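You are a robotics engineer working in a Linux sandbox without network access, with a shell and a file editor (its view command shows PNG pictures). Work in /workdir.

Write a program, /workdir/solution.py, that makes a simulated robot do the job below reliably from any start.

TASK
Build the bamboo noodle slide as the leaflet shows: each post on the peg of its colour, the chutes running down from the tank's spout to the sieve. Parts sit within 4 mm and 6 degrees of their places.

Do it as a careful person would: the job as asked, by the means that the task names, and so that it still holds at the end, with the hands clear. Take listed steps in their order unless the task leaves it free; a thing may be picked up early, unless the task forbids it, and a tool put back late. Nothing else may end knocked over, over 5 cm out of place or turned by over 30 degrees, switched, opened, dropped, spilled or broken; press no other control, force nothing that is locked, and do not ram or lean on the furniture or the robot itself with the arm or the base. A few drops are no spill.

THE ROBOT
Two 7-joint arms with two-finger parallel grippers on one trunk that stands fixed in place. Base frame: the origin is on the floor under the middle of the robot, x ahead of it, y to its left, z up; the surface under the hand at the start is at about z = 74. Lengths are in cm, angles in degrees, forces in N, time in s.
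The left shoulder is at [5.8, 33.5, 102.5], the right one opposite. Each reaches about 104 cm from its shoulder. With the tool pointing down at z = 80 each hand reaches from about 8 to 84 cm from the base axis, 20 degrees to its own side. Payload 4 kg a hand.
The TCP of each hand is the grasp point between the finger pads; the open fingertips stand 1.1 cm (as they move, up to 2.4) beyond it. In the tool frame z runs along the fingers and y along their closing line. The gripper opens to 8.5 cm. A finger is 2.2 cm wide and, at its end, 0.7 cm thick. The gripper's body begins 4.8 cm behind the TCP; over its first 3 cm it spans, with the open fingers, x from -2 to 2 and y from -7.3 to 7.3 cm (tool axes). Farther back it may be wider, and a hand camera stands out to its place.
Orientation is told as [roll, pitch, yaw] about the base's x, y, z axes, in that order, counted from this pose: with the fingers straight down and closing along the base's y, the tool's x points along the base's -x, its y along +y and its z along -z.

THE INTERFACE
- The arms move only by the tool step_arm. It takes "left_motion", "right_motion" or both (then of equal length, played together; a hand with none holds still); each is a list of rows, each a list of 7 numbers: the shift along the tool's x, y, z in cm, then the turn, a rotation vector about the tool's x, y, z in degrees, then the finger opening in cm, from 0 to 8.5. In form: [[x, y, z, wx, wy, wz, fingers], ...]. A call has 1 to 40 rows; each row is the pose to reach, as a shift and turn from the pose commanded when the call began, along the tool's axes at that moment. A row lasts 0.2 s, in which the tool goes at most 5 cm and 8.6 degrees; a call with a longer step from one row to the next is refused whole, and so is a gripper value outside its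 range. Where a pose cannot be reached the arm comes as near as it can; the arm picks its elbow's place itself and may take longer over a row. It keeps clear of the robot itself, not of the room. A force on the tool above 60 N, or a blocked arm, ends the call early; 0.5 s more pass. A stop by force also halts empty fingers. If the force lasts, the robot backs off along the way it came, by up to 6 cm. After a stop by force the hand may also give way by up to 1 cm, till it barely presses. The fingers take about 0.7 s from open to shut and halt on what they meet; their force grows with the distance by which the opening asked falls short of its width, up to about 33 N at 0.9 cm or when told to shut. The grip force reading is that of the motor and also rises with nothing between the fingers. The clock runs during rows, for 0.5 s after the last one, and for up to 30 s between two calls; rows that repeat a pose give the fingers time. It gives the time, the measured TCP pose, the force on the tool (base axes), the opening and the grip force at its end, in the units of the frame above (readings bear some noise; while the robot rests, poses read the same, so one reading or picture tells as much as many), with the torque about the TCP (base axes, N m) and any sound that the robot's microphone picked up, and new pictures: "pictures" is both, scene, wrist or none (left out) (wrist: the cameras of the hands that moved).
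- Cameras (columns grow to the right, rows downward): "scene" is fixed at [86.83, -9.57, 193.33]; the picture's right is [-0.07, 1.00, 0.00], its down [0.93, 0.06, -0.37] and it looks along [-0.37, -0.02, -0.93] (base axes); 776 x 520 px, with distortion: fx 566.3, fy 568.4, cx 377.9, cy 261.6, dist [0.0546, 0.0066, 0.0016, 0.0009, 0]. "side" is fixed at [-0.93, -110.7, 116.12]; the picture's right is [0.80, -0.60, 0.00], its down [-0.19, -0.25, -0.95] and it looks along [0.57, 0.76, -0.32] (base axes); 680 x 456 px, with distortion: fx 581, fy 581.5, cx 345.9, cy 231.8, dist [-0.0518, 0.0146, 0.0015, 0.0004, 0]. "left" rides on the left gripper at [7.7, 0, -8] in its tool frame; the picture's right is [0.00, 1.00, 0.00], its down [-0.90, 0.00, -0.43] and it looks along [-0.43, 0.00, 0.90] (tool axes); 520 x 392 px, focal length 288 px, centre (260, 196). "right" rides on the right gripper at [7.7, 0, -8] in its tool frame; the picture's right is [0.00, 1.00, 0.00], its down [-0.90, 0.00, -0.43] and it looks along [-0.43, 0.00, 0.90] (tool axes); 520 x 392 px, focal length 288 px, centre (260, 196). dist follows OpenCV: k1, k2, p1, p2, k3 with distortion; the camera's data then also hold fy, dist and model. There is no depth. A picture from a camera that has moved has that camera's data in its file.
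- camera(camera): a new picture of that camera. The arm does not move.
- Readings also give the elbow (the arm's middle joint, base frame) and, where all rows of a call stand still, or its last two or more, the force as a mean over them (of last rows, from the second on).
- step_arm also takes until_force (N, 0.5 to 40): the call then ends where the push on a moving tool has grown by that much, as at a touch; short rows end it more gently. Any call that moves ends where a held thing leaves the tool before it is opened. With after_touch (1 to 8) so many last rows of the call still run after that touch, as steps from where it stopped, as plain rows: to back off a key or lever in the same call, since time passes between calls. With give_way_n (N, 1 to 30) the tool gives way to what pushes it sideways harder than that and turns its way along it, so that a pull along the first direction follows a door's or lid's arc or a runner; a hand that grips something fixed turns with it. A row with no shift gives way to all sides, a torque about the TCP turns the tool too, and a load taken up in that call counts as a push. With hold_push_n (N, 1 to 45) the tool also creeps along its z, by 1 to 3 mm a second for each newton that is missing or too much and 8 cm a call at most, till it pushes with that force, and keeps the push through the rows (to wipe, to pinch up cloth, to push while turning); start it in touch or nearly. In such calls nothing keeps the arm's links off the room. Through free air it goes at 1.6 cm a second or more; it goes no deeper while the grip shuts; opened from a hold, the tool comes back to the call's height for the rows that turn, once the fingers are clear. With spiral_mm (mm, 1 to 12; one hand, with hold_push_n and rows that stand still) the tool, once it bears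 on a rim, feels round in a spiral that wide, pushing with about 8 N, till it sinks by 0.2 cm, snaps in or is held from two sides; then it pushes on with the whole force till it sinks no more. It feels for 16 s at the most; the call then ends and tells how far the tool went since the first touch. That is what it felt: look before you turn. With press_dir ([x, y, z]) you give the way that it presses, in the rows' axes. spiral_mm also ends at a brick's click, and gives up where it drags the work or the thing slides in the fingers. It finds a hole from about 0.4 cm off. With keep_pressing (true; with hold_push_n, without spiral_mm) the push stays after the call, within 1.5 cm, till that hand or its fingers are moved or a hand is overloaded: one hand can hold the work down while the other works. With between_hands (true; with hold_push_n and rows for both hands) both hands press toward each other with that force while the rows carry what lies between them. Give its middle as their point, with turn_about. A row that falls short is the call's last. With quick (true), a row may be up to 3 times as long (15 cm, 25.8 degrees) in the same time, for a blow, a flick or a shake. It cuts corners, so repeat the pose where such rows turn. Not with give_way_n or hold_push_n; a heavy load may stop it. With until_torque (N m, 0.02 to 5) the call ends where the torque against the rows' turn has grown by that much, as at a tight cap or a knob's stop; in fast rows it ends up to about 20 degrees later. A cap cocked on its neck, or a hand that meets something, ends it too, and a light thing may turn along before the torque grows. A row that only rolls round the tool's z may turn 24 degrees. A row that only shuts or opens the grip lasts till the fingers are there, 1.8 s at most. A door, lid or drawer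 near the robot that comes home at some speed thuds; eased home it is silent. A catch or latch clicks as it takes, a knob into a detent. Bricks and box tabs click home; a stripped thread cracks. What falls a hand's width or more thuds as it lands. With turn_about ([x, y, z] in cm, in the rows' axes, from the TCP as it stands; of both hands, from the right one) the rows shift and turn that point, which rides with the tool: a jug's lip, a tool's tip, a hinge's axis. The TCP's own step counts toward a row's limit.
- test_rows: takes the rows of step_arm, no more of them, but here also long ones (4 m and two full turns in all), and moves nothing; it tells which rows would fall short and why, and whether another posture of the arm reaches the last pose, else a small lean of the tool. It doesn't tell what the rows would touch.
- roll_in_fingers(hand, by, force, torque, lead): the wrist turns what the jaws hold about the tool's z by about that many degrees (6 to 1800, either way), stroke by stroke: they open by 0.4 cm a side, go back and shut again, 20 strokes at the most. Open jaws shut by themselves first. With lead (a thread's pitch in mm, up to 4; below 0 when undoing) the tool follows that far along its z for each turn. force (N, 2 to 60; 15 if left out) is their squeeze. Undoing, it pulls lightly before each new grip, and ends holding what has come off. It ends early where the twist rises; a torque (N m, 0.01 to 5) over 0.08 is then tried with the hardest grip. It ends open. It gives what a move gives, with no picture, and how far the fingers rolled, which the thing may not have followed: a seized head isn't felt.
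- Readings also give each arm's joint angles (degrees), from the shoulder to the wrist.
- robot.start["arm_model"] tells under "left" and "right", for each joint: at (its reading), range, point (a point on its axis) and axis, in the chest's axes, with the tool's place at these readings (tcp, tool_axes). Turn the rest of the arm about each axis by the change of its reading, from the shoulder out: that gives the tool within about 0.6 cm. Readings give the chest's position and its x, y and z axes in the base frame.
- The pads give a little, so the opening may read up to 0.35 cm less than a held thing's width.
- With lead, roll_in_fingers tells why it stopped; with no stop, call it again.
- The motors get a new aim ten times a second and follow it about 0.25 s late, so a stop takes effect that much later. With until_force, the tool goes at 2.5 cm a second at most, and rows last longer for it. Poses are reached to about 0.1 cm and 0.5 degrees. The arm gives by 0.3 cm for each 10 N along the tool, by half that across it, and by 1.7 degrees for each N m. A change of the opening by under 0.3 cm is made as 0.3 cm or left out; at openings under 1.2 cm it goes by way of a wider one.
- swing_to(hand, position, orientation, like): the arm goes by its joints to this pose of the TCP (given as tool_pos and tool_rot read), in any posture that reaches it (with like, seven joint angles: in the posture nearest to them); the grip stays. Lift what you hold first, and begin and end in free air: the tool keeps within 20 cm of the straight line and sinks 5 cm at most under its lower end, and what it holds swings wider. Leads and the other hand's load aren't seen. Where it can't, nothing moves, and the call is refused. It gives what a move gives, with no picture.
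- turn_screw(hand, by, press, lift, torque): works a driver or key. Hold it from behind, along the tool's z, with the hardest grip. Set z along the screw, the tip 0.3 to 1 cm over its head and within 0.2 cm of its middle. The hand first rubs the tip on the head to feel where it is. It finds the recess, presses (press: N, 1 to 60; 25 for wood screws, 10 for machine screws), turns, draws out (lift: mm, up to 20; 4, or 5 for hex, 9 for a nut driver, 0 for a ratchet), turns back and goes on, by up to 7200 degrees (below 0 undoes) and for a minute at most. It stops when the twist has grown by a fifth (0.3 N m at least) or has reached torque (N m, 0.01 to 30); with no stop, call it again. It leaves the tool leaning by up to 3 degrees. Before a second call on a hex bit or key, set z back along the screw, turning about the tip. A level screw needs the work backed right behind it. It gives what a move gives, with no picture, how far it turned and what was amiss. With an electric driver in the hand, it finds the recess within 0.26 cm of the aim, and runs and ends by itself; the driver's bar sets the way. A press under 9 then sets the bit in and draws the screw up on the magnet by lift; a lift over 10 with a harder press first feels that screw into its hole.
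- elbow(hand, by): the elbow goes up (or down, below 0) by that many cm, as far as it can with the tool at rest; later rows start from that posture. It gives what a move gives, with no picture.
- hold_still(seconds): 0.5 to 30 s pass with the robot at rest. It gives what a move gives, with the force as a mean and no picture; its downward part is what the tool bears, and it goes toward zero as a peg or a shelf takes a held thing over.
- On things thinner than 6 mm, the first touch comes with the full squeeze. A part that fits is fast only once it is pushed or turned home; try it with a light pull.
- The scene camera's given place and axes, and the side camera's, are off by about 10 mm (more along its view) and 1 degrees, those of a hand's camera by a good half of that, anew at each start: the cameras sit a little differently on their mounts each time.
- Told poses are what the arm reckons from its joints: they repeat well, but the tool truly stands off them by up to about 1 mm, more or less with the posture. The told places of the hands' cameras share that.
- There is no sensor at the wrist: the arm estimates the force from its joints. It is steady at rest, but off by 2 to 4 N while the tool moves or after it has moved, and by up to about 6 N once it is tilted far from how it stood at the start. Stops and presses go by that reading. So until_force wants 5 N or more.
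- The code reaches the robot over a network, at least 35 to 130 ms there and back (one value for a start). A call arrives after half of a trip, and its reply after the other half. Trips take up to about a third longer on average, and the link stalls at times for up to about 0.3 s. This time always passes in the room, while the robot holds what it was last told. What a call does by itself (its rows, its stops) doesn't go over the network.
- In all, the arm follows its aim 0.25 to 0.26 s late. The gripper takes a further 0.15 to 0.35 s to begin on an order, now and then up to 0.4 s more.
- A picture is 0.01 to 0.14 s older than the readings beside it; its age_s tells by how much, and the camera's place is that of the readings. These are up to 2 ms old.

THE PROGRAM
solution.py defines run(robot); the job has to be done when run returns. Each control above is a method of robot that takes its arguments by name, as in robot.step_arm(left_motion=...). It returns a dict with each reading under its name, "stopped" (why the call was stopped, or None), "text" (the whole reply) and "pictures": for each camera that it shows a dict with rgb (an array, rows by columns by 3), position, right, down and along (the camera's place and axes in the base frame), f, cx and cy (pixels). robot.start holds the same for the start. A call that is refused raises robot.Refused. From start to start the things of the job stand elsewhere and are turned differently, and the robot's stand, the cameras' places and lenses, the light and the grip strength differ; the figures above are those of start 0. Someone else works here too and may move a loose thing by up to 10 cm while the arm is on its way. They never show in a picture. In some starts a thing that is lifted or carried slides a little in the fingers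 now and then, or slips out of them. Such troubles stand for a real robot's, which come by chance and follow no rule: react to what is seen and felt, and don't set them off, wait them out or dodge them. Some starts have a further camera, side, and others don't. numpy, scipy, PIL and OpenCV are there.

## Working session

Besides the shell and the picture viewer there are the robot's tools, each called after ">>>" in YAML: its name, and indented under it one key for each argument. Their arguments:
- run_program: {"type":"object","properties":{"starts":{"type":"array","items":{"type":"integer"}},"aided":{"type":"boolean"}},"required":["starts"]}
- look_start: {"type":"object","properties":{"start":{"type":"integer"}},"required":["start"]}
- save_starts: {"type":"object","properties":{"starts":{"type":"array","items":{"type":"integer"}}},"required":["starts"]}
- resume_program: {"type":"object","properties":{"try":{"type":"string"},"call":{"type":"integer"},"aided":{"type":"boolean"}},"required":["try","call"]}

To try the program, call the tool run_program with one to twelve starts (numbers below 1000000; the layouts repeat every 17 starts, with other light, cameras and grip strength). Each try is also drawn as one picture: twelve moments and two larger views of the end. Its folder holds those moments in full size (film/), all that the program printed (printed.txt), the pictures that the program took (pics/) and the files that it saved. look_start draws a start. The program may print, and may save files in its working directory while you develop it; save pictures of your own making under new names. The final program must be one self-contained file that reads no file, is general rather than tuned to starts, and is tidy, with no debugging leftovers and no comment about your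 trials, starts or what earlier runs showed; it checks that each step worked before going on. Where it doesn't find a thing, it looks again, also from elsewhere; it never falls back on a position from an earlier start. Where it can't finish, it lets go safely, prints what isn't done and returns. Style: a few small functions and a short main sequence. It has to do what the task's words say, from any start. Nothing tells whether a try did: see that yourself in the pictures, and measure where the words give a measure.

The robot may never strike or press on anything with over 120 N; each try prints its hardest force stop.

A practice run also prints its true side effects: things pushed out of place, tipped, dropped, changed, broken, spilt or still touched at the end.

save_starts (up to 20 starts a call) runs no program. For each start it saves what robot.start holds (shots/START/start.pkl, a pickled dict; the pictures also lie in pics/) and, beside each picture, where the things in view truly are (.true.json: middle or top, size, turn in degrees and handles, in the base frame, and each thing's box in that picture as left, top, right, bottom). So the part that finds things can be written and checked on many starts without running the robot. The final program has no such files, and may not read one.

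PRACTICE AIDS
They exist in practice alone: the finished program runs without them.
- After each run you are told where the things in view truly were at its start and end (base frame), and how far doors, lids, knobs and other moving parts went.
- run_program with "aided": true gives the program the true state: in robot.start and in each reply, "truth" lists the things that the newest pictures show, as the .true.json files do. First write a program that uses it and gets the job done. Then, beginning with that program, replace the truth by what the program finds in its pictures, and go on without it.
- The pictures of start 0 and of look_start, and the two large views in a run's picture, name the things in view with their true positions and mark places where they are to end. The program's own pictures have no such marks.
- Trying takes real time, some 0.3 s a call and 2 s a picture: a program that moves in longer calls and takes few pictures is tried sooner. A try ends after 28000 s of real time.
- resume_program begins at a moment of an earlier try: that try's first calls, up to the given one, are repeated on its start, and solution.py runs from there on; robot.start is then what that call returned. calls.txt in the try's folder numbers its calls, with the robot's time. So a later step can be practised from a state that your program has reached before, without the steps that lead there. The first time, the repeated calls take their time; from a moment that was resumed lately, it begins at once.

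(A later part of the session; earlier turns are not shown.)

View /workdir/runs/030_start47/film.png

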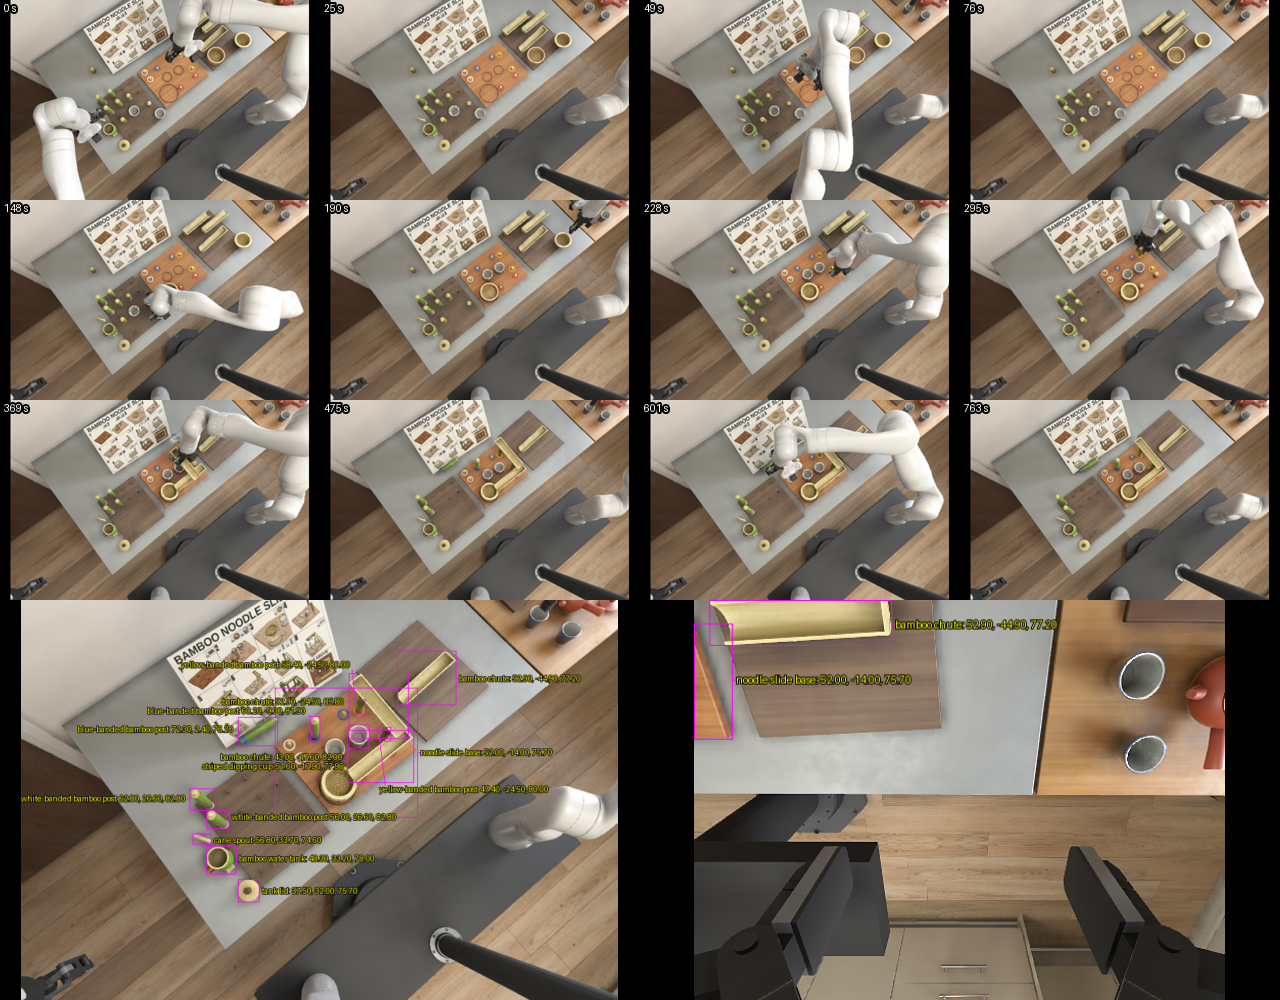

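View /workdir/runs/030_start54/film.png

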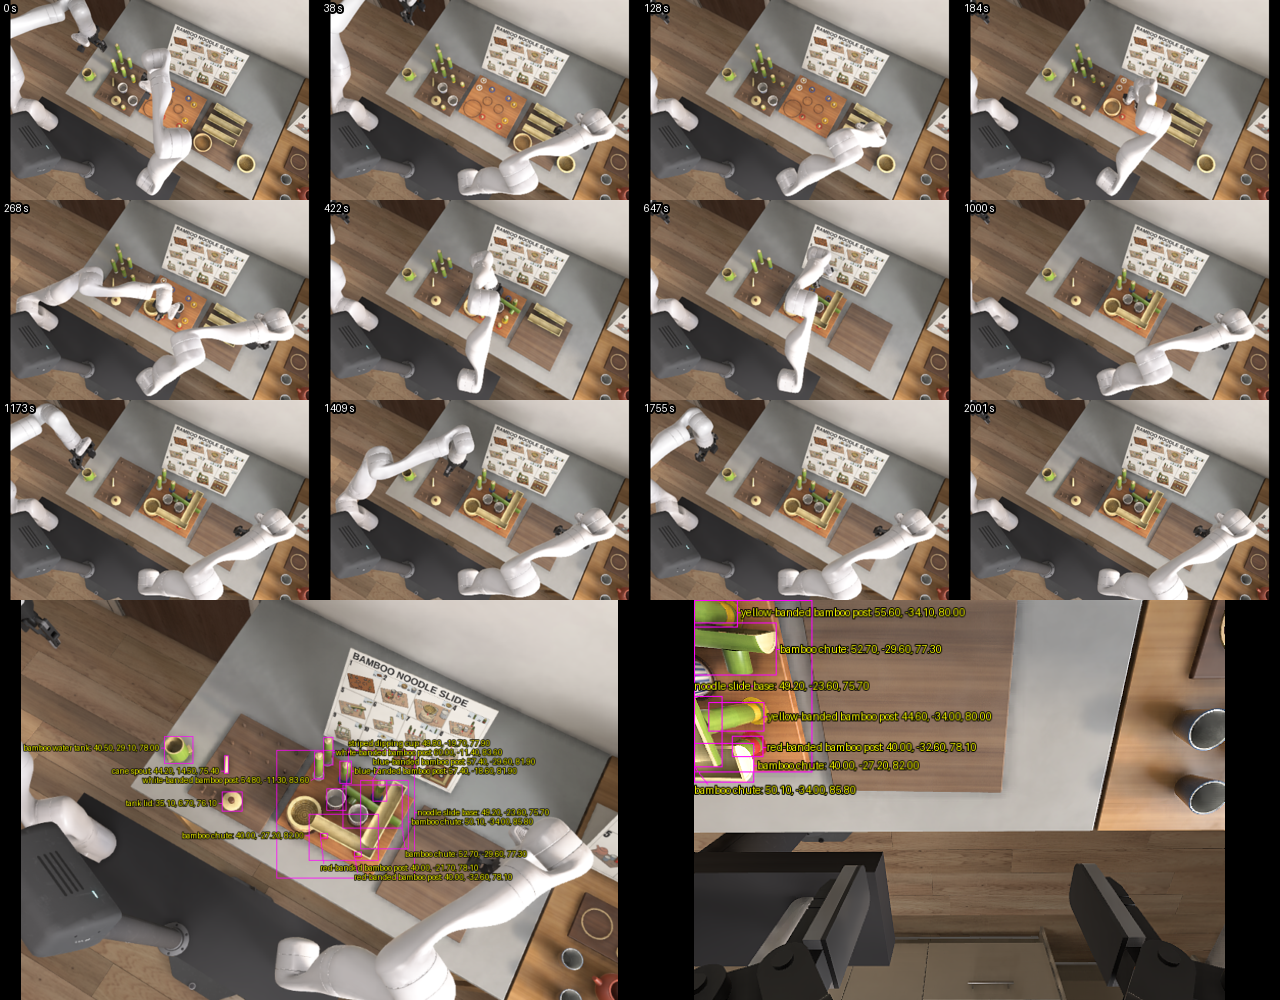

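```bash
cd /workdir && wc -l src/*.py && cat src/a_geometry.py src/b_parts.py
```

```text
  225 src/a_geometry.py
  203 src/b_parts.py
  314 src/c_sight.py
  138 src/d_arm.py
  168 src/e_bench.py
  219 src/f_plan.py
  270 src/g_look.py
  384 src/h_task.py
 1921 total
"""Builds the bamboo noodle slide of the leaflet.

The hand cameras are calibrated on the base, every part is found by fitting its model to the pictures, and each
part is measured again before it is gripped, in the fingers, and once it is in its place. Units: cm, degrees, N.
"""
import itertools
from collections import Counter, namedtuple
from contextlib import suppress
from functools import cached_property, lru_cache, partial
from operator import itemgetter

import cv2
import numpy as np
from numpy.linalg import inv, norm
from scipy import ndimage
from scipy.optimize import least_squares
from scipy.spatial import cKDTree
from scipy.spatial.transform import Rotation

# ---------------------------------------------------------------- frames

UP = np.array([0.0, 0.0, 1.0])
SAME = np.eye(4)


def frame(rotation=np.eye(3), place=(0, 0, 0)):
    T = np.eye(4)
    T[:3, :3], T[:3, 3] = rotation, place
    return T


def shift(x=0.0, y=0.0, z=0.0):
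    return frame(place=(x, y, z))


def turn(x=0.0, y=0.0, z=0.0):
    """A turn given as a rotation vector."""
    return frame(cv2.Rodrigues(np.radians([x, y, z], dtype=float))[0])


def turn_of(T):
    return Rotation.from_matrix(T[:3, :3]).as_rotvec(degrees=True)


def moved(T, points):
    return np.asarray(points, float) @ T[:3, :3].T + T[:3, 3]


def unit(v):
    return v / np.maximum(norm(v, axis=-1, keepdims=True), 1e-9)


def angle(a, b):
    return np.degrees(np.arccos(np.clip(unit(np.asarray(a, float)) @ unit(np.asarray(b, float)), -1, 1)))


def heading(v):
    return np.degrees(np.arctan2(v[1], v[0]))


def nudged(T, step, about=(0, 0, 0)):
    """T shifted by step[:3] and turned by step[3:] (outer axes) about one of its own points."""
    pivot = moved(T, about)
    return shift(*(pivot + step[:3])) @ turn(*step[3:]) @ shift(*-pivot) @ T


def spaced(length, step):
    """Fractions of a length, evenly spread about a step apart."""
    count = max(1, int(np.ceil(length / step)))
    return (np.arange(count) + 0.5) / count


# ---------------------------------------------------------------- solids

GREEN, PALE, WOOD, BOARD, COPPER, BROWN, RED, YELLOW, BLUE, WHITE, GREY, BLACK, CHINA, EDGE = range(1, 15)
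FACE = 16  # added to a paint to tell two neighbouring faces of one colour apart


class Box:
    def __init__(self, T, size, paint):
        self.T, self.back, self.half, self.paints = T, inv(T), np.array(size) / 2, [paint]
        self.centre, self.radius = T[:3, 3], norm(self.half)

    def hit(self, eye, rays):
        """Depth and paint where rays (in the solid's frame) first meet it."""
        rays = np.where(np.abs(rays) < 1e-9, 1e-9, rays)
        middle, reach = -eye / rays, self.half / np.abs(rays)
        enter, leave = (middle - reach).max(1), (middle + reach).min(1)
        return np.where((enter < leave) & (enter > 0), enter, np.inf), np.full(len(rays), self.paints[0])

    def edges(self, eye, step):
        """Points on the lines that may show as edges from the eye, and the lines' directions."""
        points, along = [], []
        for axis, a, b in itertools.product(range(3), (-1, 1), (-1, 1)):
            s = 2 * spaced(2 * self.half[axis], step) - 1
            points.append(np.roll(np.c_[s, a + 0 * s, b + 0 * s], axis, 1) * self.half)
            along.append(np.tile(np.eye(3)[axis], (len(s), 1)))
        return np.vstack(points), np.vstack(along)

    def skin(self, step):
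        grid = np.meshgrid(*[np.linspace(-1, 1, int(2 * h / step) + 2) for h in self.half])
        points = np.stack(grid, -1).reshape(-1, 3)
        return points[np.abs(points).max(1) == 1] * self.half


class Lathe:
    """A profile of (radius, height, paint of the next stretch) spun about z; a half one keeps only x > 0.

    The profile runs outward along the bottom, up the outside and inward along the top.
    """

    def __init__(self, T, profile, half=False):
        self.T, self.back, self.is_half = T, inv(T), half
        self.corners = np.array([p[:2] for p in profile], float)
        self.paints = np.array([p[2] for p in profile[:-1]])
        self.start, self.run = self.corners[:-1], np.diff(self.corners, axis=0)
        self.a, self.b = unit(self.run)[:, 1], -unit(self.run)[:, 0]
        self.c = self.a * self.start[:, 0] + self.b * self.start[:, 1]
        middle = (self.corners[:, 1].min() + self.corners[:, 1].max()) / 2
        self.centre, self.radius = moved(T, (0, 0, middle)), norm(self.corners - (0, middle), axis=1).max()

    def hit(self, eye, rays):
        a, b, (x, y, z) = self.a, self.b, rays.T[:, :, None]
        k = self.c - b * eye[2]
        A = a * a * (x * x + y * y) - (b * z) ** 2
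        B = a * a * (eye[0] * x + eye[1] * y) + k * b * z
        C = a * a * (eye[0] ** 2 + eye[1] ** 2) - k * k
        with np.errstate(all="ignore"):
            t = np.where(a == 0, k / np.minimum(b * z, -1e-9), (-B - np.sign(a) * np.sqrt(B * B - A * C)) / A)
            r = np.hypot(eye[0] + t * x, eye[1] + t * y) - self.start[:, 0]
            h = eye[2] + t * z - self.start[:, 1]
            s = (r * self.run[:, 0] + h * self.run[:, 1]) / (self.run ** 2).sum(1)
            good = (t > 0) & (s >= 0) & (s <= 1) & (np.abs(a * r + b * h) < 1e-3)
            if self.is_half:
                good &= eye[0] + t * x > 0
        t = np.where(good, t, np.inf)
        return t.min(1), self.paints[t.argmin(1)]

    def circle(self, r, z, step):
        w = 2 * np.pi * spaced(2 * np.pi * r, step)
        return np.c_[r * np.cos(w), r * np.sin(w), z + 0 * w], np.c_[-np.sin(w), np.cos(w), 0 * w]

    def edges(self, eye, step):
        lines = [self.circle(r, z, step) for r, z in np.unique(self.corners, axis=0) if r > 0]
        for start, run, a, b, c in zip(self.start, self.run, self.a, self.b, self.c):
            lean, reach = c - b * eye[2], a * np.hypot(eye[0], eye[1])
            for side in (-1, 1) if abs(lean) < abs(reach) else ():
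                w = np.arctan2(eye[1], eye[0]) + side * np.arccos(lean / reach)
                plane = np.array([[np.cos(w), np.sin(w), 0], [0, 0, 1]])
                s = spaced(norm(run), step)[:, None]
                lines.append(((start + s * run) @ plane, unit(run @ plane) + 0 * s))
        points, along = (np.vstack(column) for column in zip(*lines))
        keep = (points[:, 0] > 0) | (not self.is_half)
        return points[keep], along[keep]

    def skin(self, step):
        rings = [start + s * run for start, run in zip(self.start, self.run)
                 for s in np.linspace(0, 1, int(norm(run) / step) + 2)[:-1]] + [self.corners[-1]]
        points = np.vstack([self.circle(r, z, step)[0] for r, z in rings])
        return points[(points[:, 0] > 0) | (not self.is_half)]


class Shape:
    """Solids joined rigidly; it rests at certain tilts, spins change nothing and lookalike moves change little."""

    def __init__(self, name, solids, rests=((0, 0),), spins=(SAME,), grips=(), lookalikes=(), step=0.4):
        self.name, self.solids, self.spins, self.grips = name, solids, np.array(spins), grips
        self.lookalikes, self.paints = lookalikes, list({p % FACE for s in solids for p in s.paints} - {BLACK})
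        self.skin = np.vstack([moved(s.T, s.skin(step)) for s in solids])
        self.centre = (self.skin.min(0) + self.skin.max(0)) / 2
        self.radius = norm(self.skin - self.centre, axis=1).max() + 0.1
        self.rests = [self.grounded(turn(*tilt)) for tilt in rests]
        self.is_round = len(spins) > 2

    def grounded(self, T):
        """The pose T moved so that the shape stands on the origin."""
        return shift(*-moved(T, self.centre)[:2], -moved(T, self.skin)[:, 2].min()) @ T


class Thing:
    """A shape at a pose."""

    def __init__(self, shape, T):
        self.shape, self.T = shape, T

    @property
    def centre(self):
        return moved(self.T, self.shape.centre)

    @property
    def skin(self):
        return moved(self.T, self.shape.skin)

    def after(self, change):
        return Thing(self.shape, change @ self.T)

    def edges(self, eye, step):
        points, along = [], []
        for solid in self.shape.solids:
            T = self.T @ solid.T
            own_points, own_along = solid.edges((eye - T[:3, 3]) @ T[:3, :3], step)
            points.append(moved(T, own_points))
            along.append(own_along @ T[:3, :3].T)
        return np.vstack(points), np.vstack(along)


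def passing(eye, rays, ball):
    """Which rays pass through the ball that holds a shape or solid."""
    to = ball.centre - eye
    return np.flatnonzero(to @ to - (rays @ to) ** 2 < ball.radius ** 2)


def cast(things, eye, rays):
    """Depth, paint and index of the thing that each unit ray meets first (inf, 0, -1 where it meets none)."""
    depth, paint, owner = np.full(len(rays), np.inf), np.zeros(len(rays), int), np.full(len(rays), -1)
    for index, thing in enumerate(things):
        own_eye, own_rays = (eye - thing.T[:3, 3]) @ thing.T[:3, :3], rays @ thing.T[:3, :3]
        near = passing(own_eye, own_rays, thing.shape)
        for solid in thing.shape.solids if len(near) else ():
            some = near[passing(own_eye, own_rays[near], solid)]
            if len(some):
                t, p = solid.hit(moved(solid.back, own_eye), own_rays[some] @ solid.T[:3, :3])
                first = t < depth[some]
                depth[some[first]], paint[some[first]], owner[some[first]] = t[first], p[first], index
    return depth, paint, owner


# ---------------------------------------------------------------- the kit

TABLE_TOP, BASE_TOP, TRAY_TOP = 74.0, 1.6, 0.8
FINGERS_DOWN = turn(y=180)
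SPINS = [turn(z=a) for a in range(0, 360, 15)]
PEGS = {RED: [(9.08, -9.08), (-1.92, -9.08)], YELLOW: [(10.5, 6.43), (10.5, -4.57)],
        BLUE: [(-5.02, 8.24), (5.98, 8.24)], WHITE: [(-12.23, 10.84), (-12.23, 5.64)]}
POST_HEIGHTS = {RED: 4.0, YELLOW: 7.8, BLUE: 11.6, WHITE: 15.0}
CUP_RINGS, TUB_RING = [(-3.82, 0.63), (3.98, -0.37)], (-9.23, -7.57)
SPOUT_HEIGHT = 3.42

Grip = namedtuple("Grip", "T width opening cost firm")


def fingertips(width):
    """How far the fingertips stand beyond the TCP at an opening."""
    return 1.1 + 5.75 * (np.sqrt(1 - ((width / 2 - 0.57) / 5.75) ** 2) - 0.765)


def grips(contact, width, bites, tilts=(0, 15, 30, 45, 60), flips=(0,), gap=0.9, cost=0.0, firm=True):
    """Tool poses that close along the y of a contact frame, from above it or tilted about that y.

    A bite is how far the fingertips reach past the contact. Grips that aren't firm serve only to set a part down.
    """
    return [Grip(contact @ turn(y=tilt) @ turn(z=flip) @ FINGERS_DOWN @ shift(z=bite - fingertips(width)), width,
                 min(width + 2 * gap * share, 8.5), cost + rank + (tilt / 25) ** 2 + 3 * (1 - share), firm)
            for (rank, bite), tilt, flip, share
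            in itertools.product(enumerate(bites), sorted({*tilts, *-np.array(tilts)}), flips, (1, 0.5))]


def make_base():
    solids = [Box(shift(z=BASE_TOP / 2), (31.45, 26.25, BASE_TOP), BOARD)]
    for paint, places in PEGS.items():
        for place in places:
            T = shift(*place, BASE_TOP + 0.01)
            solids.append(Lathe(T, [(1.8, 0, paint), (1.25, 0)]))
            solids.append(Lathe(T, [(0.6, 0, PALE), (0.6, 1.55, PALE), (0.44, 1.8, PALE + FACE), (0, 1.8)]))
    for place, r in [(CUP_RINGS[0], 2.5), (CUP_RINGS[1], 2.5), (TUB_RING, 4.99)]:
        profile = [(r + 0.34, 0, BROWN), (r + 0.34, 0.27, BROWN), (r, 0.27, BROWN), (r, 0)]
        solids.append(Lathe(shift(*place, BASE_TOP), profile))
    return Shape("base", solids, step=0.5)


def make_post(name, band):
    h = POST_HEIGHTS[band]
    profile = [(0, 1.9, BLACK), (0.68, 1.9, BLACK), (0.68, 0, GREEN), (1.19, 0, GREEN), (1.19, 0.5, band),
               (1.24, 0.5, band), (1.24, 1.7, band), (1.19, 1.7, GREEN), (1.19, h, PALE), (0.6, h, PALE + FACE),
               (0.6, h + 0.76, PALE + FACE), (0.45, h + 1, PALE), (0, h + 1)]
    high = grips(shift(z=max(h - 1.8, 2.6)), 2.38, (1.7, 0.8))
    low = [grip for z in 1.9 + (h - 2) * spaced(h - 2, 3) for grip in
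           grips(shift(z=z), 2.38, (0.3,), (30, 45, 60), cost=3)]
    lying = [grip for z in h * spaced(h, 1.4) for grip in
             grips(shift(z=z) @ turn(y=90), 2.38, (0.7, 0.3), (0, 25), (0, 180), cost=abs(z / h - 0.5) * 6, firm=False)]
    return Shape(name, [Lathe(SAME, profile)], [(0, 0), (0, 90)], SPINS, high + low + lying)


def make_chute():
    axis = shift(z=4.27) @ turn(y=4)
    pipe = [(0, -9.5, PALE), (2.1, -9.5, GREEN), (2.1, 9.5, PALE), (1.74, 9.5, PALE + FACE),
            (1.74, -9.1, PALE + FACE), (0, -9.1)]
    solids = [Lathe(axis @ turn(y=90), pipe, half=True), Box(axis @ shift(x=-9.3), (0.4, 3.48, 0.01), PALE)]
    solids += [Box(axis @ shift(y=y), (19, 0.36, 0.01), PALE) for y in (-1.92, 1.92)]
    for x, h in ((-5.5, 2.8), (5.5, 2.05)):
        profile = [(0, 1.3, BLACK), (0.68, 1.3, BLACK), (0.68, 0, GREEN), (1.23, 0, GREEN), (1.23, h, GREEN), (0, h)]
        solids.append(Lathe(shift(x), profile))
    across = [grip for flip in (0, 180) for x, cost in ((-1.6, 0), (-4, 1.5), (4, 3))
              for grip in grips(turn(z=flip) @ shift(x, 0, 4.1), 4.16, (1.5,), (0, 15, 30, 45), gap=0.8, cost=cost)]
    end = grips(axis @ shift(x=-9.3) @ turn(z=90), 0.4, (0.8,), (0, 35, 42), (0, 180), cost=3, firm=False)
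    legs = [grip for (x, z), roll in itertools.product(((-5.5, 0.8), (5.5, 0.1)), (79, -79, 130, -130)) for grip in
            grips(shift(x, 0, z) @ turn(x=roll) @ turn(z=90), 2.46, (0.6,), (0,), (0, 180), cost=3, firm=False)]
    return Shape("chute", solids, [(0, 0), (79, 0), (-79, 0), (180, 0)], grips=across + end + legs,
                 lookalikes=[turn(z=180), *(shift(x) for x in (-4.5, -2, 2, 4.5))])


def make_tank():
    body = [(0, 1.8, GREEN), (2.87, 1.8, GREEN), (2.87, 8, PALE), (2.44, 8, PALE + FACE), (2.44, 2.6, PALE + FACE),
            (0, 2.6)]
    boss = [(0.98, 2.6, COPPER), (0.98, 4.5, COPPER), (0.64, 4.5, BLACK), (0.64, 2.9, BLACK), (0, 2.9)]
    solids = [Lathe(SAME, body), Lathe(shift(z=SPOUT_HEIGHT) @ turn(y=90), boss),
              Box(shift(z=1.62), (2.4, 7.6, 0.36), PALE)]
    solids += [Lathe(shift(y=y), [(0, 0, GREEN), (1.26, 0, GREEN), (1.26, 1.5)]) for y in (-2.6, 2.6)]
    round_about = [grip for spin in SPINS for grip in grips(spin @ shift(z=6.3), 5.78, (1.3, 0.3), (0, 20, 35, 50))]
    toppled = [grip for spin in SPINS for tilt, z in ((85, 5.3), (135, 3.2)) for grip in
               grips(spin @ shift(z=z) @ turn(y=tilt), 5.78, (0.8,), (0,), (0, 180), firm=False)]
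    return Shape("tank", solids, [(0, 0), (0, -83), (78, 0), (-78, 0), (180, 0)], grips=round_about + toppled,
                 lookalikes=[turn(z=a) for a in (30, -30, 60, -60, 90, 180)])


def make_lid():
    profile = [(0, 0, PALE), (2.3, 0, PALE), (2.3, 0.6, PALE), (2.9, 0.6, PALE), (2.9, 1.1, PALE), (0.89, 1.1, BROWN),
               (0.89, 2.58, BROWN), (0, 2.58)]
    knob = grips(shift(z=2.1), 1.78, (0.65, 0.3), (0, 15, 30))
    disc = grips(shift(z=0.85), 5.8, (0.4, 0.1), (0, 15, 30, 45), cost=4)
    toppled = [grip for tilt in (90, 160) for grip in
               grips(shift(z=0.85) @ turn(y=tilt), 5.8, (0.4, 0), (0,), (0, 180), firm=False)]
    return Shape("lid", [Lathe(SAME, profile)], [(0, 0), (0, 38), (0, 145), (0, 180)], SPINS, knob + disc + toppled)


def make_spout():
    profile = [(0, -1, BLACK), (0.38, -1, BLACK), (0.38, -2.6, PALE), (0.48, -2.6, PALE), (0.6, -2.42, PALE),
               (0.6, 2.42, PALE), (0.48, 2.6, PALE), (0.38, 2.6, BLACK), (0.38, 1, BLACK), (0, 1)]
    spins = [spin @ end for spin in SPINS[::2] for end in (SAME, turn(y=180))]
    near_end = [grip for tilt, bites in ((0, (0.38, 0.25)), (15, (0.12,)))
                for grip in grips(shift(z=1.2) @ turn(y=90), 1.2, bites, (tilt,))]
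    lengthwise = grips(turn(y=90) @ turn(z=90), 5.2, (0.25, -0.1), (0, 15), cost=3, firm=False)
    return Shape("spout", [Lathe(SAME, profile)], [(0, 90)], spins, near_end + lengthwise,
                 lookalikes=[shift(z=z) for z in (-2, 2)])


def make_cup():
    profile = [(0, 0, WHITE), (2.26, 0, CHINA), (2.82, 4.55, WHITE), (2.49, 4.55, CHINA), (1.98, 0.5, CHINA), (0, 0.5)]
    outside = grips(shift(z=3.6), 5.56, (1.2, 0.3))
    wall = grips(shift(0, 2.6, 4.1) @ turn(x=-7), 0.35, (1.2,), (0, 15), (0, 180), gap=0.6, cost=4)
    toppled = [grip for tilt in (83, 132) for grip in
               grips(shift(z=2.2) @ turn(y=tilt), 5.3, (0.6,), (0,), (0, 180), firm=False)]
    return Shape("cup", [Lathe(SAME, profile)], [(0, 0), (0, 83), (0, 180)], SPINS, outside + wall + toppled)


def make_tub():
    profile = [(0, 0, WOOD), (4.66, 0, WOOD + FACE), (5.01, 4.1, WOOD), (4.38, 4.1, WOOD + FACE), (4.1, 0.7, WOOD),
               (0, 0.7)]
    wall = grips(shift(0, 4.55, 3.1) @ turn(x=-4.7), 0.93, (1.4,), (0, 15, 30), (0, 180))
    return Shape("tub", [Lathe(SAME, profile)], [(0, 0), (180, 0)], SPINS, wall)


def make_sieve():
    profile = [(0, 0, WOOD), (3.1, 0, WOOD), (4.1, 2.38, PALE), (4.78, 2.38, PALE), (4.78, 3.13, PALE),
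               (3.84, 3.13, WOOD), (2.8, 0.4, WOOD), (0, 0.4)]
    flange = grips(shift(0, 4.28, 2.8), 1.05, (0.17,), (0, 15), (0, 180), gap=0.7)
    return Shape("sieve", [Lathe(SAME, profile)], [(0, 0), (180, 0)], SPINS, flange)


def make_tray(name, size, studs=()):
    solids = [Box(shift(z=TRAY_TOP / 2), (*size, TRAY_TOP), BROWN)]
    solids += [Box(shift(x, y, TRAY_TOP + h / 2), (long, wide, h), BROWN) for x, y, long, wide, h in studs]
    return Shape(name, solids, step=0.5)


def make_gripper(width):
    """The fingers and palm as their own camera sees them, a little enlarged."""
    def link(a, b, thick, wide):
        a, b = np.array(a), np.array(b)
        return shift(0, *(a + b) / 2) @ turn(x=-heading((b - a)[::-1])), (wide, thick, norm(b - a) + thick * 0.6)

    y, tip = width / 2, fingertips(width)
    bend = np.arccos((y - 0.57) / 5.75) - np.radians(56.8)
    finger = [(shift(0, y + 0.7, tip - 1.8), (2.6, 1.6, 4.0)), (shift(0, y + 1.55, tip - 4.8), (3.3, 3.2, 2.4)),
              link((1.32, -7.75), (y + 0.75, tip - 4.45), 1.6, 4.2),
              link((y + 2.4, tip - 5.1), (3.06 + 3.17 * np.cos(bend), -8.35 + 3.17 * np.sin(bend)), 1.7, 3.1)]
    boxes = [Box(side @ T, size, BLACK) for T, size in finger for side in (SAME, turn(z=180))]
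    return Shape("gripper", boxes + [Box(shift(z=-7.7), (4.3, 7.8, 6.2), BLACK)], step=4)


BASE, CHUTE, TANK, LID, SPOUT = make_base(), make_chute(), make_tank(), make_lid(), make_spout()
CUP, TUB, SIEVE = make_cup(), make_tub(), make_sieve()
POSTS = {band: make_post(f"{name} post", band)
         for name, band in (("white", WHITE), ("blue", BLUE), ("yellow", YELLOW), ("red", RED))}
STUDS = [(x, y, 0.8, 0.8, 1.1) for x in (5, 11.8) for y in (-9.3, -3.1, 3.1, 9.3)]
TRAYS = [make_tray("post tray", (30, 25), STUDS + [(-11.9, y, 2.5, 0.5, 0.8) for y in (5.3, 8.9)]),
         make_tray("chute tray", (30, 26))]
HOLLOWS = {CHUTE: [shift(z=4.27) @ turn(y=4) @ shift(x, 0, -1.14) @ turn(y=90) for x in np.arange(-6.5, 9, 0.75)],
           SIEVE: [shift(z=1) @ turn(z=yaw) @ turn(y=90) for yaw in range(0, 180, 15)]}  # where the spout can lie
PAGE = turn(y=30)
LEAFLET = Shape("leaflet", [Box(PAGE @ shift(0.1, 0, 15.6), (0.2, 42, 30), WHITE)], step=0.7)

# A step puts a shape at a pose on the base. It goes in along a way for a depth; its anchors are the points of
# earlier steps' parts that carry it, and it follows them by a share of their offset.
Step = namedtuple("Step", "shape T depth anchors way share", defaults=((), -UP, 1))


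def leaflet_steps():
    """The steps in the leaflet's order."""
    def add(*fields):
        steps.append(Step(*fields))
        return len(steps) - 1

    def stand(band):
        return [(add(POSTS[band], shift(*peg, BASE_TOP), 1.8), (0, 0, POST_HEIGHTS[band] + 0.8)) for peg in PEGS[band]]

    def bridge(shape, band, tops, yaw):
        T = shift(*np.mean(PEGS[band], axis=0), BASE_TOP + POST_HEIGHTS[band]) @ turn(z=yaw)
        return add(shape, T, 1.0, tops)

    steps = []
    tub = add(TUB, shift(*TUB_RING, BASE_TOP), 0.3)
    for ring in CUP_RINGS:
        add(CUP, shift(*ring, BASE_TOP), 0.3)
    add(SIEVE, steps[tub].T @ shift(z=1.78), 2.4, [(tub, (0, 0, 4.1))], -UP, 0.5)
    red, yellow = stand(RED), stand(YELLOW)
    bridge(CHUTE, RED, red, 180)
    bridge(CHUTE, YELLOW, yellow, -90)
    blue, white = stand(BLUE), stand(WHITE)
    bridge(CHUTE, BLUE, blue, 0)
    tank = bridge(TANK, WHITE, white, 0)
    add(LID, steps[tank].T @ shift(z=7.4), 0.6, [(tank, (0, 0, 8))])
    add(SPOUT, steps[tank].T @ shift(5.6, 0, SPOUT_HEIGHT) @ turn(y=90), 1.5,
        [(tank, (x, 0, SPOUT_HEIGHT)) for x in (3, 4.5)], (-1, 0, 0))
    return steps


STEPS = leaflet_steps()
```

```bash
cd /workdir && cat src/f_plan.py
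```

```text
# ---------------------------------------------------------------- keeping clear

BACK, LIFT, CRUISE = 4.5, 4.0, 108
Plan = namedtuple("Plan", "cost hand thing grip pick place")
NO_PLAN = Plan(np.inf, *[None] * 5)


@lru_cache(256)
def gripper_boxes(width, opening):
    """Boxes around a gripper whose fingers move between two openings: x from, x to, |y| from, |y| to, and front."""
    tip, inner, outer = fingertips(width), width / 2, opening / 2
    return np.array([(-1.1, 1.1, inner, outer + 0.75, tip), (-1.1, 1.1, inner, outer + 1.45, tip - 0.6),
                     (-1.5, 1.5, inner, outer + 3.0, tip - 3.75), (-2, 2, inner, outer + 3.8, tip - 5.5),
                     (-2, 2, 0, 7.2, -6), (-2, 2, 0, 3.75, -4.8), (-3.75, 3.75, 0, 3.75, -10.5),
                     (6.5, 10.2, 0, 1.4, -8.6), (-5.7, -3, 0, 2, -8.6), (-5, 8.3, 0, 4.8, -14.2)])


def box_gap(boxes, points):
    """The least distance, up to 3 cm, from points in the tool's frame to boxes that reach back to the wrist."""
    x, y, z = points[:, 0], np.abs(points[:, 1]), points[:, 2]
    near = (y < 11) & (x > -9) & (x < 13) & (z < 5.5) & (z > -38)
    x, y, z = x[near, None], y[near, None], z[near, None]
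    gaps = [np.maximum(boxes[:, 0] - x, x - boxes[:, 1]), np.maximum(boxes[:, 2] - y, y - boxes[:, 3]), z - boxes[:, 4]]
    return np.sqrt((np.maximum(gaps, 0) ** 2).sum(0).min(initial=9))


class Room:
    """The things that a hand and its load have to keep clear of; a gripper at work, by a margin at least."""

    def __init__(self, things, margin=0.2):
        self.things, self.margin = things, margin
        points = np.vstack([thing.skin for thing in things])
        self.points = points[points[:, 2] > ground(points, things, 0.1) + 0.1]
        self.tree, self.costs = cKDTree(self.points), {}

    def height(self, points):
        return np.min(points[:, 2] - ground(points, self.things, 0.3))

    def distance(self, points, reach):
        return self.tree.query(points, distance_upper_bound=reach)[0].min()

    def gaps(self, side, T, boxes, load=None):
        """How far an arm with its tool at a pose, and its load, stay from the things and from the ground."""
        corners = np.vstack([np.c_[boxes[:, x], y * boxes[:, 3], boxes[:, 4]] for x in (0, 1) for y in (-1, 1)])
        _, _, (elbow,), (wrist,) = posture(side, T[None])
        arm = np.linspace(wrist, elbow, 8)
        aside = min(box_gap(boxes, moved(inv(T), self.points)), self.distance(arm, 12) - 7)
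        above = min(self.height(moved(T, corners)), self.height(arm) - 7)
        if load is not None:
            skin = moved(T @ load.T, load.shape.skin[::4])
            aside, above = min(aside, self.distance(skin, 3)), min(above, self.height(skin))
        return aside, above

    def crowding(self, side, T, grip):
        """The cost of the gripper's nearness to things while it opens or shuts at a pose, or lifts from there."""
        aside, above = self.gaps(side, T, gripper_boxes(grip.width, grip.opening))
        if aside < self.margin or above < 0.6 * self.margin:
            return np.inf
        if T[2, 2] > -0.99:
            lifted = [self.gaps(side, shift(z=z) @ T, gripper_boxes(grip.width, grip.width))[0] for z in (2.5, 6)]
            aside = min(aside, *lifted)
        return 8 * max(0, 1 - aside / 1.3) ** 2 if aside >= self.margin else np.inf

    def cheapest(self, side, poses, costs, grip, bound=np.inf):
        """Of poses with costs of their own, the one that costs least with its crowding, if under a bound."""
        best = None
        for index in np.argsort(costs):
            if costs[index] >= bound:
                break
            key = side, poses[index].tobytes(), grip.opening
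            if key not in self.costs:
                self.costs[key] = self.crowding(side, poses[index], grip)
            cost = costs[index] + self.costs[key]
            if cost < bound:
                bound, best = cost, poses[index]
        return (np.inf if best is None else bound), best


def strain(side, poses):
    """The cost of working at poses, which the arm must also reach when drawn back and when lifted."""
    least = np.min([slack(side, p) for p in (poses, poses @ shift(z=-BACK), shift(z=LIFT + 2) @ poses)], axis=0)
    return np.where(least > 4, 8 * np.maximum(0, 1 - least / 28) ** 2, np.inf)


@lru_cache
def usable_grips(shape):
    """The grips in which the open fingers pass the shape, and only their pads come to touch it."""
    def usable(grip):
        skin = moved(inv(grip.T), shape.skin)
        return (box_gap(gripper_boxes(grip.opening, grip.opening)[:2], skin) > 0
                and box_gap(gripper_boxes(grip.width + 0.5, grip.width)[2:], skin) > 0.25)

    return list(filter(usable, shape.grips))


def plan_move(hands, thing, goal, room, whim, firm=True, bound=np.inf):
    """The cheapest way to take a thing to a goal in one grip; whims are random costs that vary a second try."""
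    grips, best = [grip for grip in usable_grips(thing.shape) if grip.firm or not firm], NO_PLAN
    tools = thing.shape.spins[None] @ np.array([grip.T for grip in grips])[:, None]
    for hand in hands:
        picks, places = thing.T @ tools, goal @ tools
        pick_costs, place_costs = strain(hand.side, picks), strain(hand.side, places)
        own = np.array([grip.cost for grip in grips]) + whim(len(grips))
        floors = own + pick_costs.min(1) + place_costs.min(1)
        for k in np.argsort(floors):
            spare = min(bound, best.cost) - own[k]
            if floors[k] >= spare + own[k]:
                break
            first, pick = room.cheapest(hand.side, picks[k], pick_costs[k], grips[k], spare - place_costs[k].min())
            if pick is not None:
                second, place = room.cheapest(hand.side, places[k], place_costs[k], grips[k], spare - first)
                if place is not None:
                    best = Plan(own[k] + first + second, hand, thing, grips[k], pick, place)
    return best


def free_spots(shape, rest, room, area, near):
    """Poses for a resting shape on level ground; first the roomy ones clear of the base, central and near a point."""
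    (edge, right), (_, left) = area
    flat, base, spots = cKDTree(room.points[:, :2]), cKDTree(room.things[0].skin[:, :2]), []
    yaws = (0,) if shape.is_round and abs(rest[2, 2]) > 0.99 else range(0, 360, 45)
    for x, y, yaw in itertools.product(np.arange(edge + 5, 75, 2.0), np.arange(right + 8, left - 8, 2.0), yaws):
        spot = shift(x, y) @ turn(z=yaw) @ rest
        foot = moved(spot, shape.skin[::9])
        space = min(flat.query(foot[:, :2], distance_upper_bound=7)[0].min(), 6, foot[:, 0].min() - edge)
        if space > 2:
            heights = ground(np.vstack([foot + (a, b, 0) for a in (-1, 1) for b in (-1, 1)]), room.things, 0)
            if np.ptp(heights) == 0 and heights[0] < TABLE_TOP + BASE_TOP - 0.1:
                space += min(base.query(foot[:, :2])[0].min(), 11) / 2
                cost = abs(x - 48) / 10 + np.hypot(x - near[0], y - near[1]) / 12 - space
                spots.append((cost, shift(z=heights[0]) @ spot))
    return [spot for _, spot in sorted(spots, key=lambda pair: pair[0])]


def within_reach(side, courses, wanted):
    """The courses, each moved toward or away from the shoulder as little as it takes to have the wanted slack."""
    out = courses[:, :2] - shoulder(side)[:2]
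    way = np.c_[unit(out) * np.sign(48 - norm(out, axis=1, keepdims=True)), np.zeros((len(out), 4))]
    tries = courses[:, None] + np.arange(0, 20, 0.5)[:, None] * way[:, None]
    good = slack(side, poses_of(tries)) >= wanted
    return tries[np.arange(len(tries)), good.argmax(1)] if good.any(1).all() else None


def high_route(hand, goal):
    """Three legs to a high pose that keep above anything that may stand on the table."""
    start, end = hand.course, course_of(hand.side, goal)
    raised = np.r_[start[:2], max(start[2], CRUISE - 2), start[3:]]
    return [start, raised], [raised, end], [end, end]


def humped(path, clear):
    """A path with heights as low as are clear; it climbs ahead of what is in its way and has no dips."""
    def rising(courses):
        height = min(path[[0, -1], 2])
        for course in courses:
            while height < CRUISE + 20 and not clear(np.r_[course[:2], height, course[3:]][None]):
                height += 1.5
            yield height

    heights, stations = np.minimum([*rising(path)], [*rising(path[::-1])][::-1]), np.arange(len(path))
    heights[[0, -1]] = np.maximum(heights, path[:, 2])[[0, -1]]
    return np.c_[path[:, :2], (heights - 1.5 * np.abs(stations[:, None] - stations)).max(1), path[:, 3:]]


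def bowed_paths(hand, path, clear, edge):
    """A path bowed this way and that, and humped; first where a load is low and far from the table's near edge."""
    def hazard(path):
        x, _, z, _ = (poses_of(path) @ [*(hand.load.centre if hand.load else (0, 0, 0)), 1]).T
        return np.mean(z + 0.6 * np.maximum(0, edge + 20 - x))

    arc = np.sin(np.linspace(0, np.pi, len(path)))[:, None] * np.eye(6)[0] * norm(path[-1, :2] - path[0, :2])
    yield from sorted((humped(path + bow * arc, clear) for bow in (0, 0.12, -0.12, 0.24)), key=hazard)


def line(*stops):
    """Closely spaced courses that run straight from stop to stop."""
    return np.vstack([np.linspace(a, b, int(max(norm((b - a)[:3]) / 1.5, norm((b - a)[3:]) / 6)) + 2)
                      for a, b in zip(stops, stops[1:])])


def way_out(course, clear):
    """The nearest course, at or beside the one given, from which the hand can rise freely."""
    for far, yaw in [(0, 0), *itertools.product((2, 4, 7), range(0, 360, 30))]:
        aside = course + far * np.r_[turn(z=yaw)[:2, 0], 0.5, 0, 0, 0]
        if clear(line(course, aside, np.r_[aside[:2], max(aside[2], CRUISE + 3), aside[3:]])):
            return aside
    return course


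def route(hand, goal, room, opening, edge):
    """Three legs to a pose: up, across (level if the hand is empty) and down; or straight to one nearby."""
    def clear(boxes, least, leg):
        leg = within_reach(hand.side, leg, wanted)
        return leg is not None and all((np.array(room.gaps(hand.side, T, boxes, hand.load)) >= least).all()
                                       for T in poses_of(leg))

    start, end = hand.course, course_of(hand.side, goal)
    wanted = min(8, slack(hand.side, poses_of([start, end])).min() - 0.01)
    width = round(min(hand.read("gripper_width"), WIDE_OPEN), 1)
    openings = (width, width, width) if hand.load else (width, max(width, opening), opening)
    boxes = [gripper_boxes(min(width, each), each) for each in openings]
    first, last = (0.6 * np.minimum(room.gaps(hand.side, poses_of(course), box, hand.load), 1) - 0.01
                   for course, box in ((start, boxes[0]), (end, boxes[2])))
    if len(line(start, end)) < 9 and clear(boxes[1], np.minimum(first, last) / 0.65, line(start, end)):
        return [start] * 2, within_reach(hand.side, line(start, end), wanted), [end] * 2
    leaving, crossing, arriving = (partial(clear, *pair) for pair in zip(boxes, (first, 2, last)))
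    for sidestep in (False, True):
        out, back = (way_out(start, leaving), way_out(end, arriving)) if sidestep else (start, end)
        path = line(out, back)
        level = [] if hand.load else [np.c_[path[:, :2], np.full(len(path), path[:, 2].max()), path[:, 3:]]]
        for path in itertools.chain(level, bowed_paths(hand, path, crossing, edge)):
            for floor in path[:, 2].min() + np.arange(0, 30, 1.5):
                path[:, 2] = np.maximum(path[:, 2], floor)
                up, down = line(start, out, path[0]), line(path[-1], back, end)
                if leaving(up) and crossing(path) and arriving(down):
                    return [within_reach(hand.side, leg, wanted) for leg in (up, path, down)]
    raise Trouble("there is no clear way")
```

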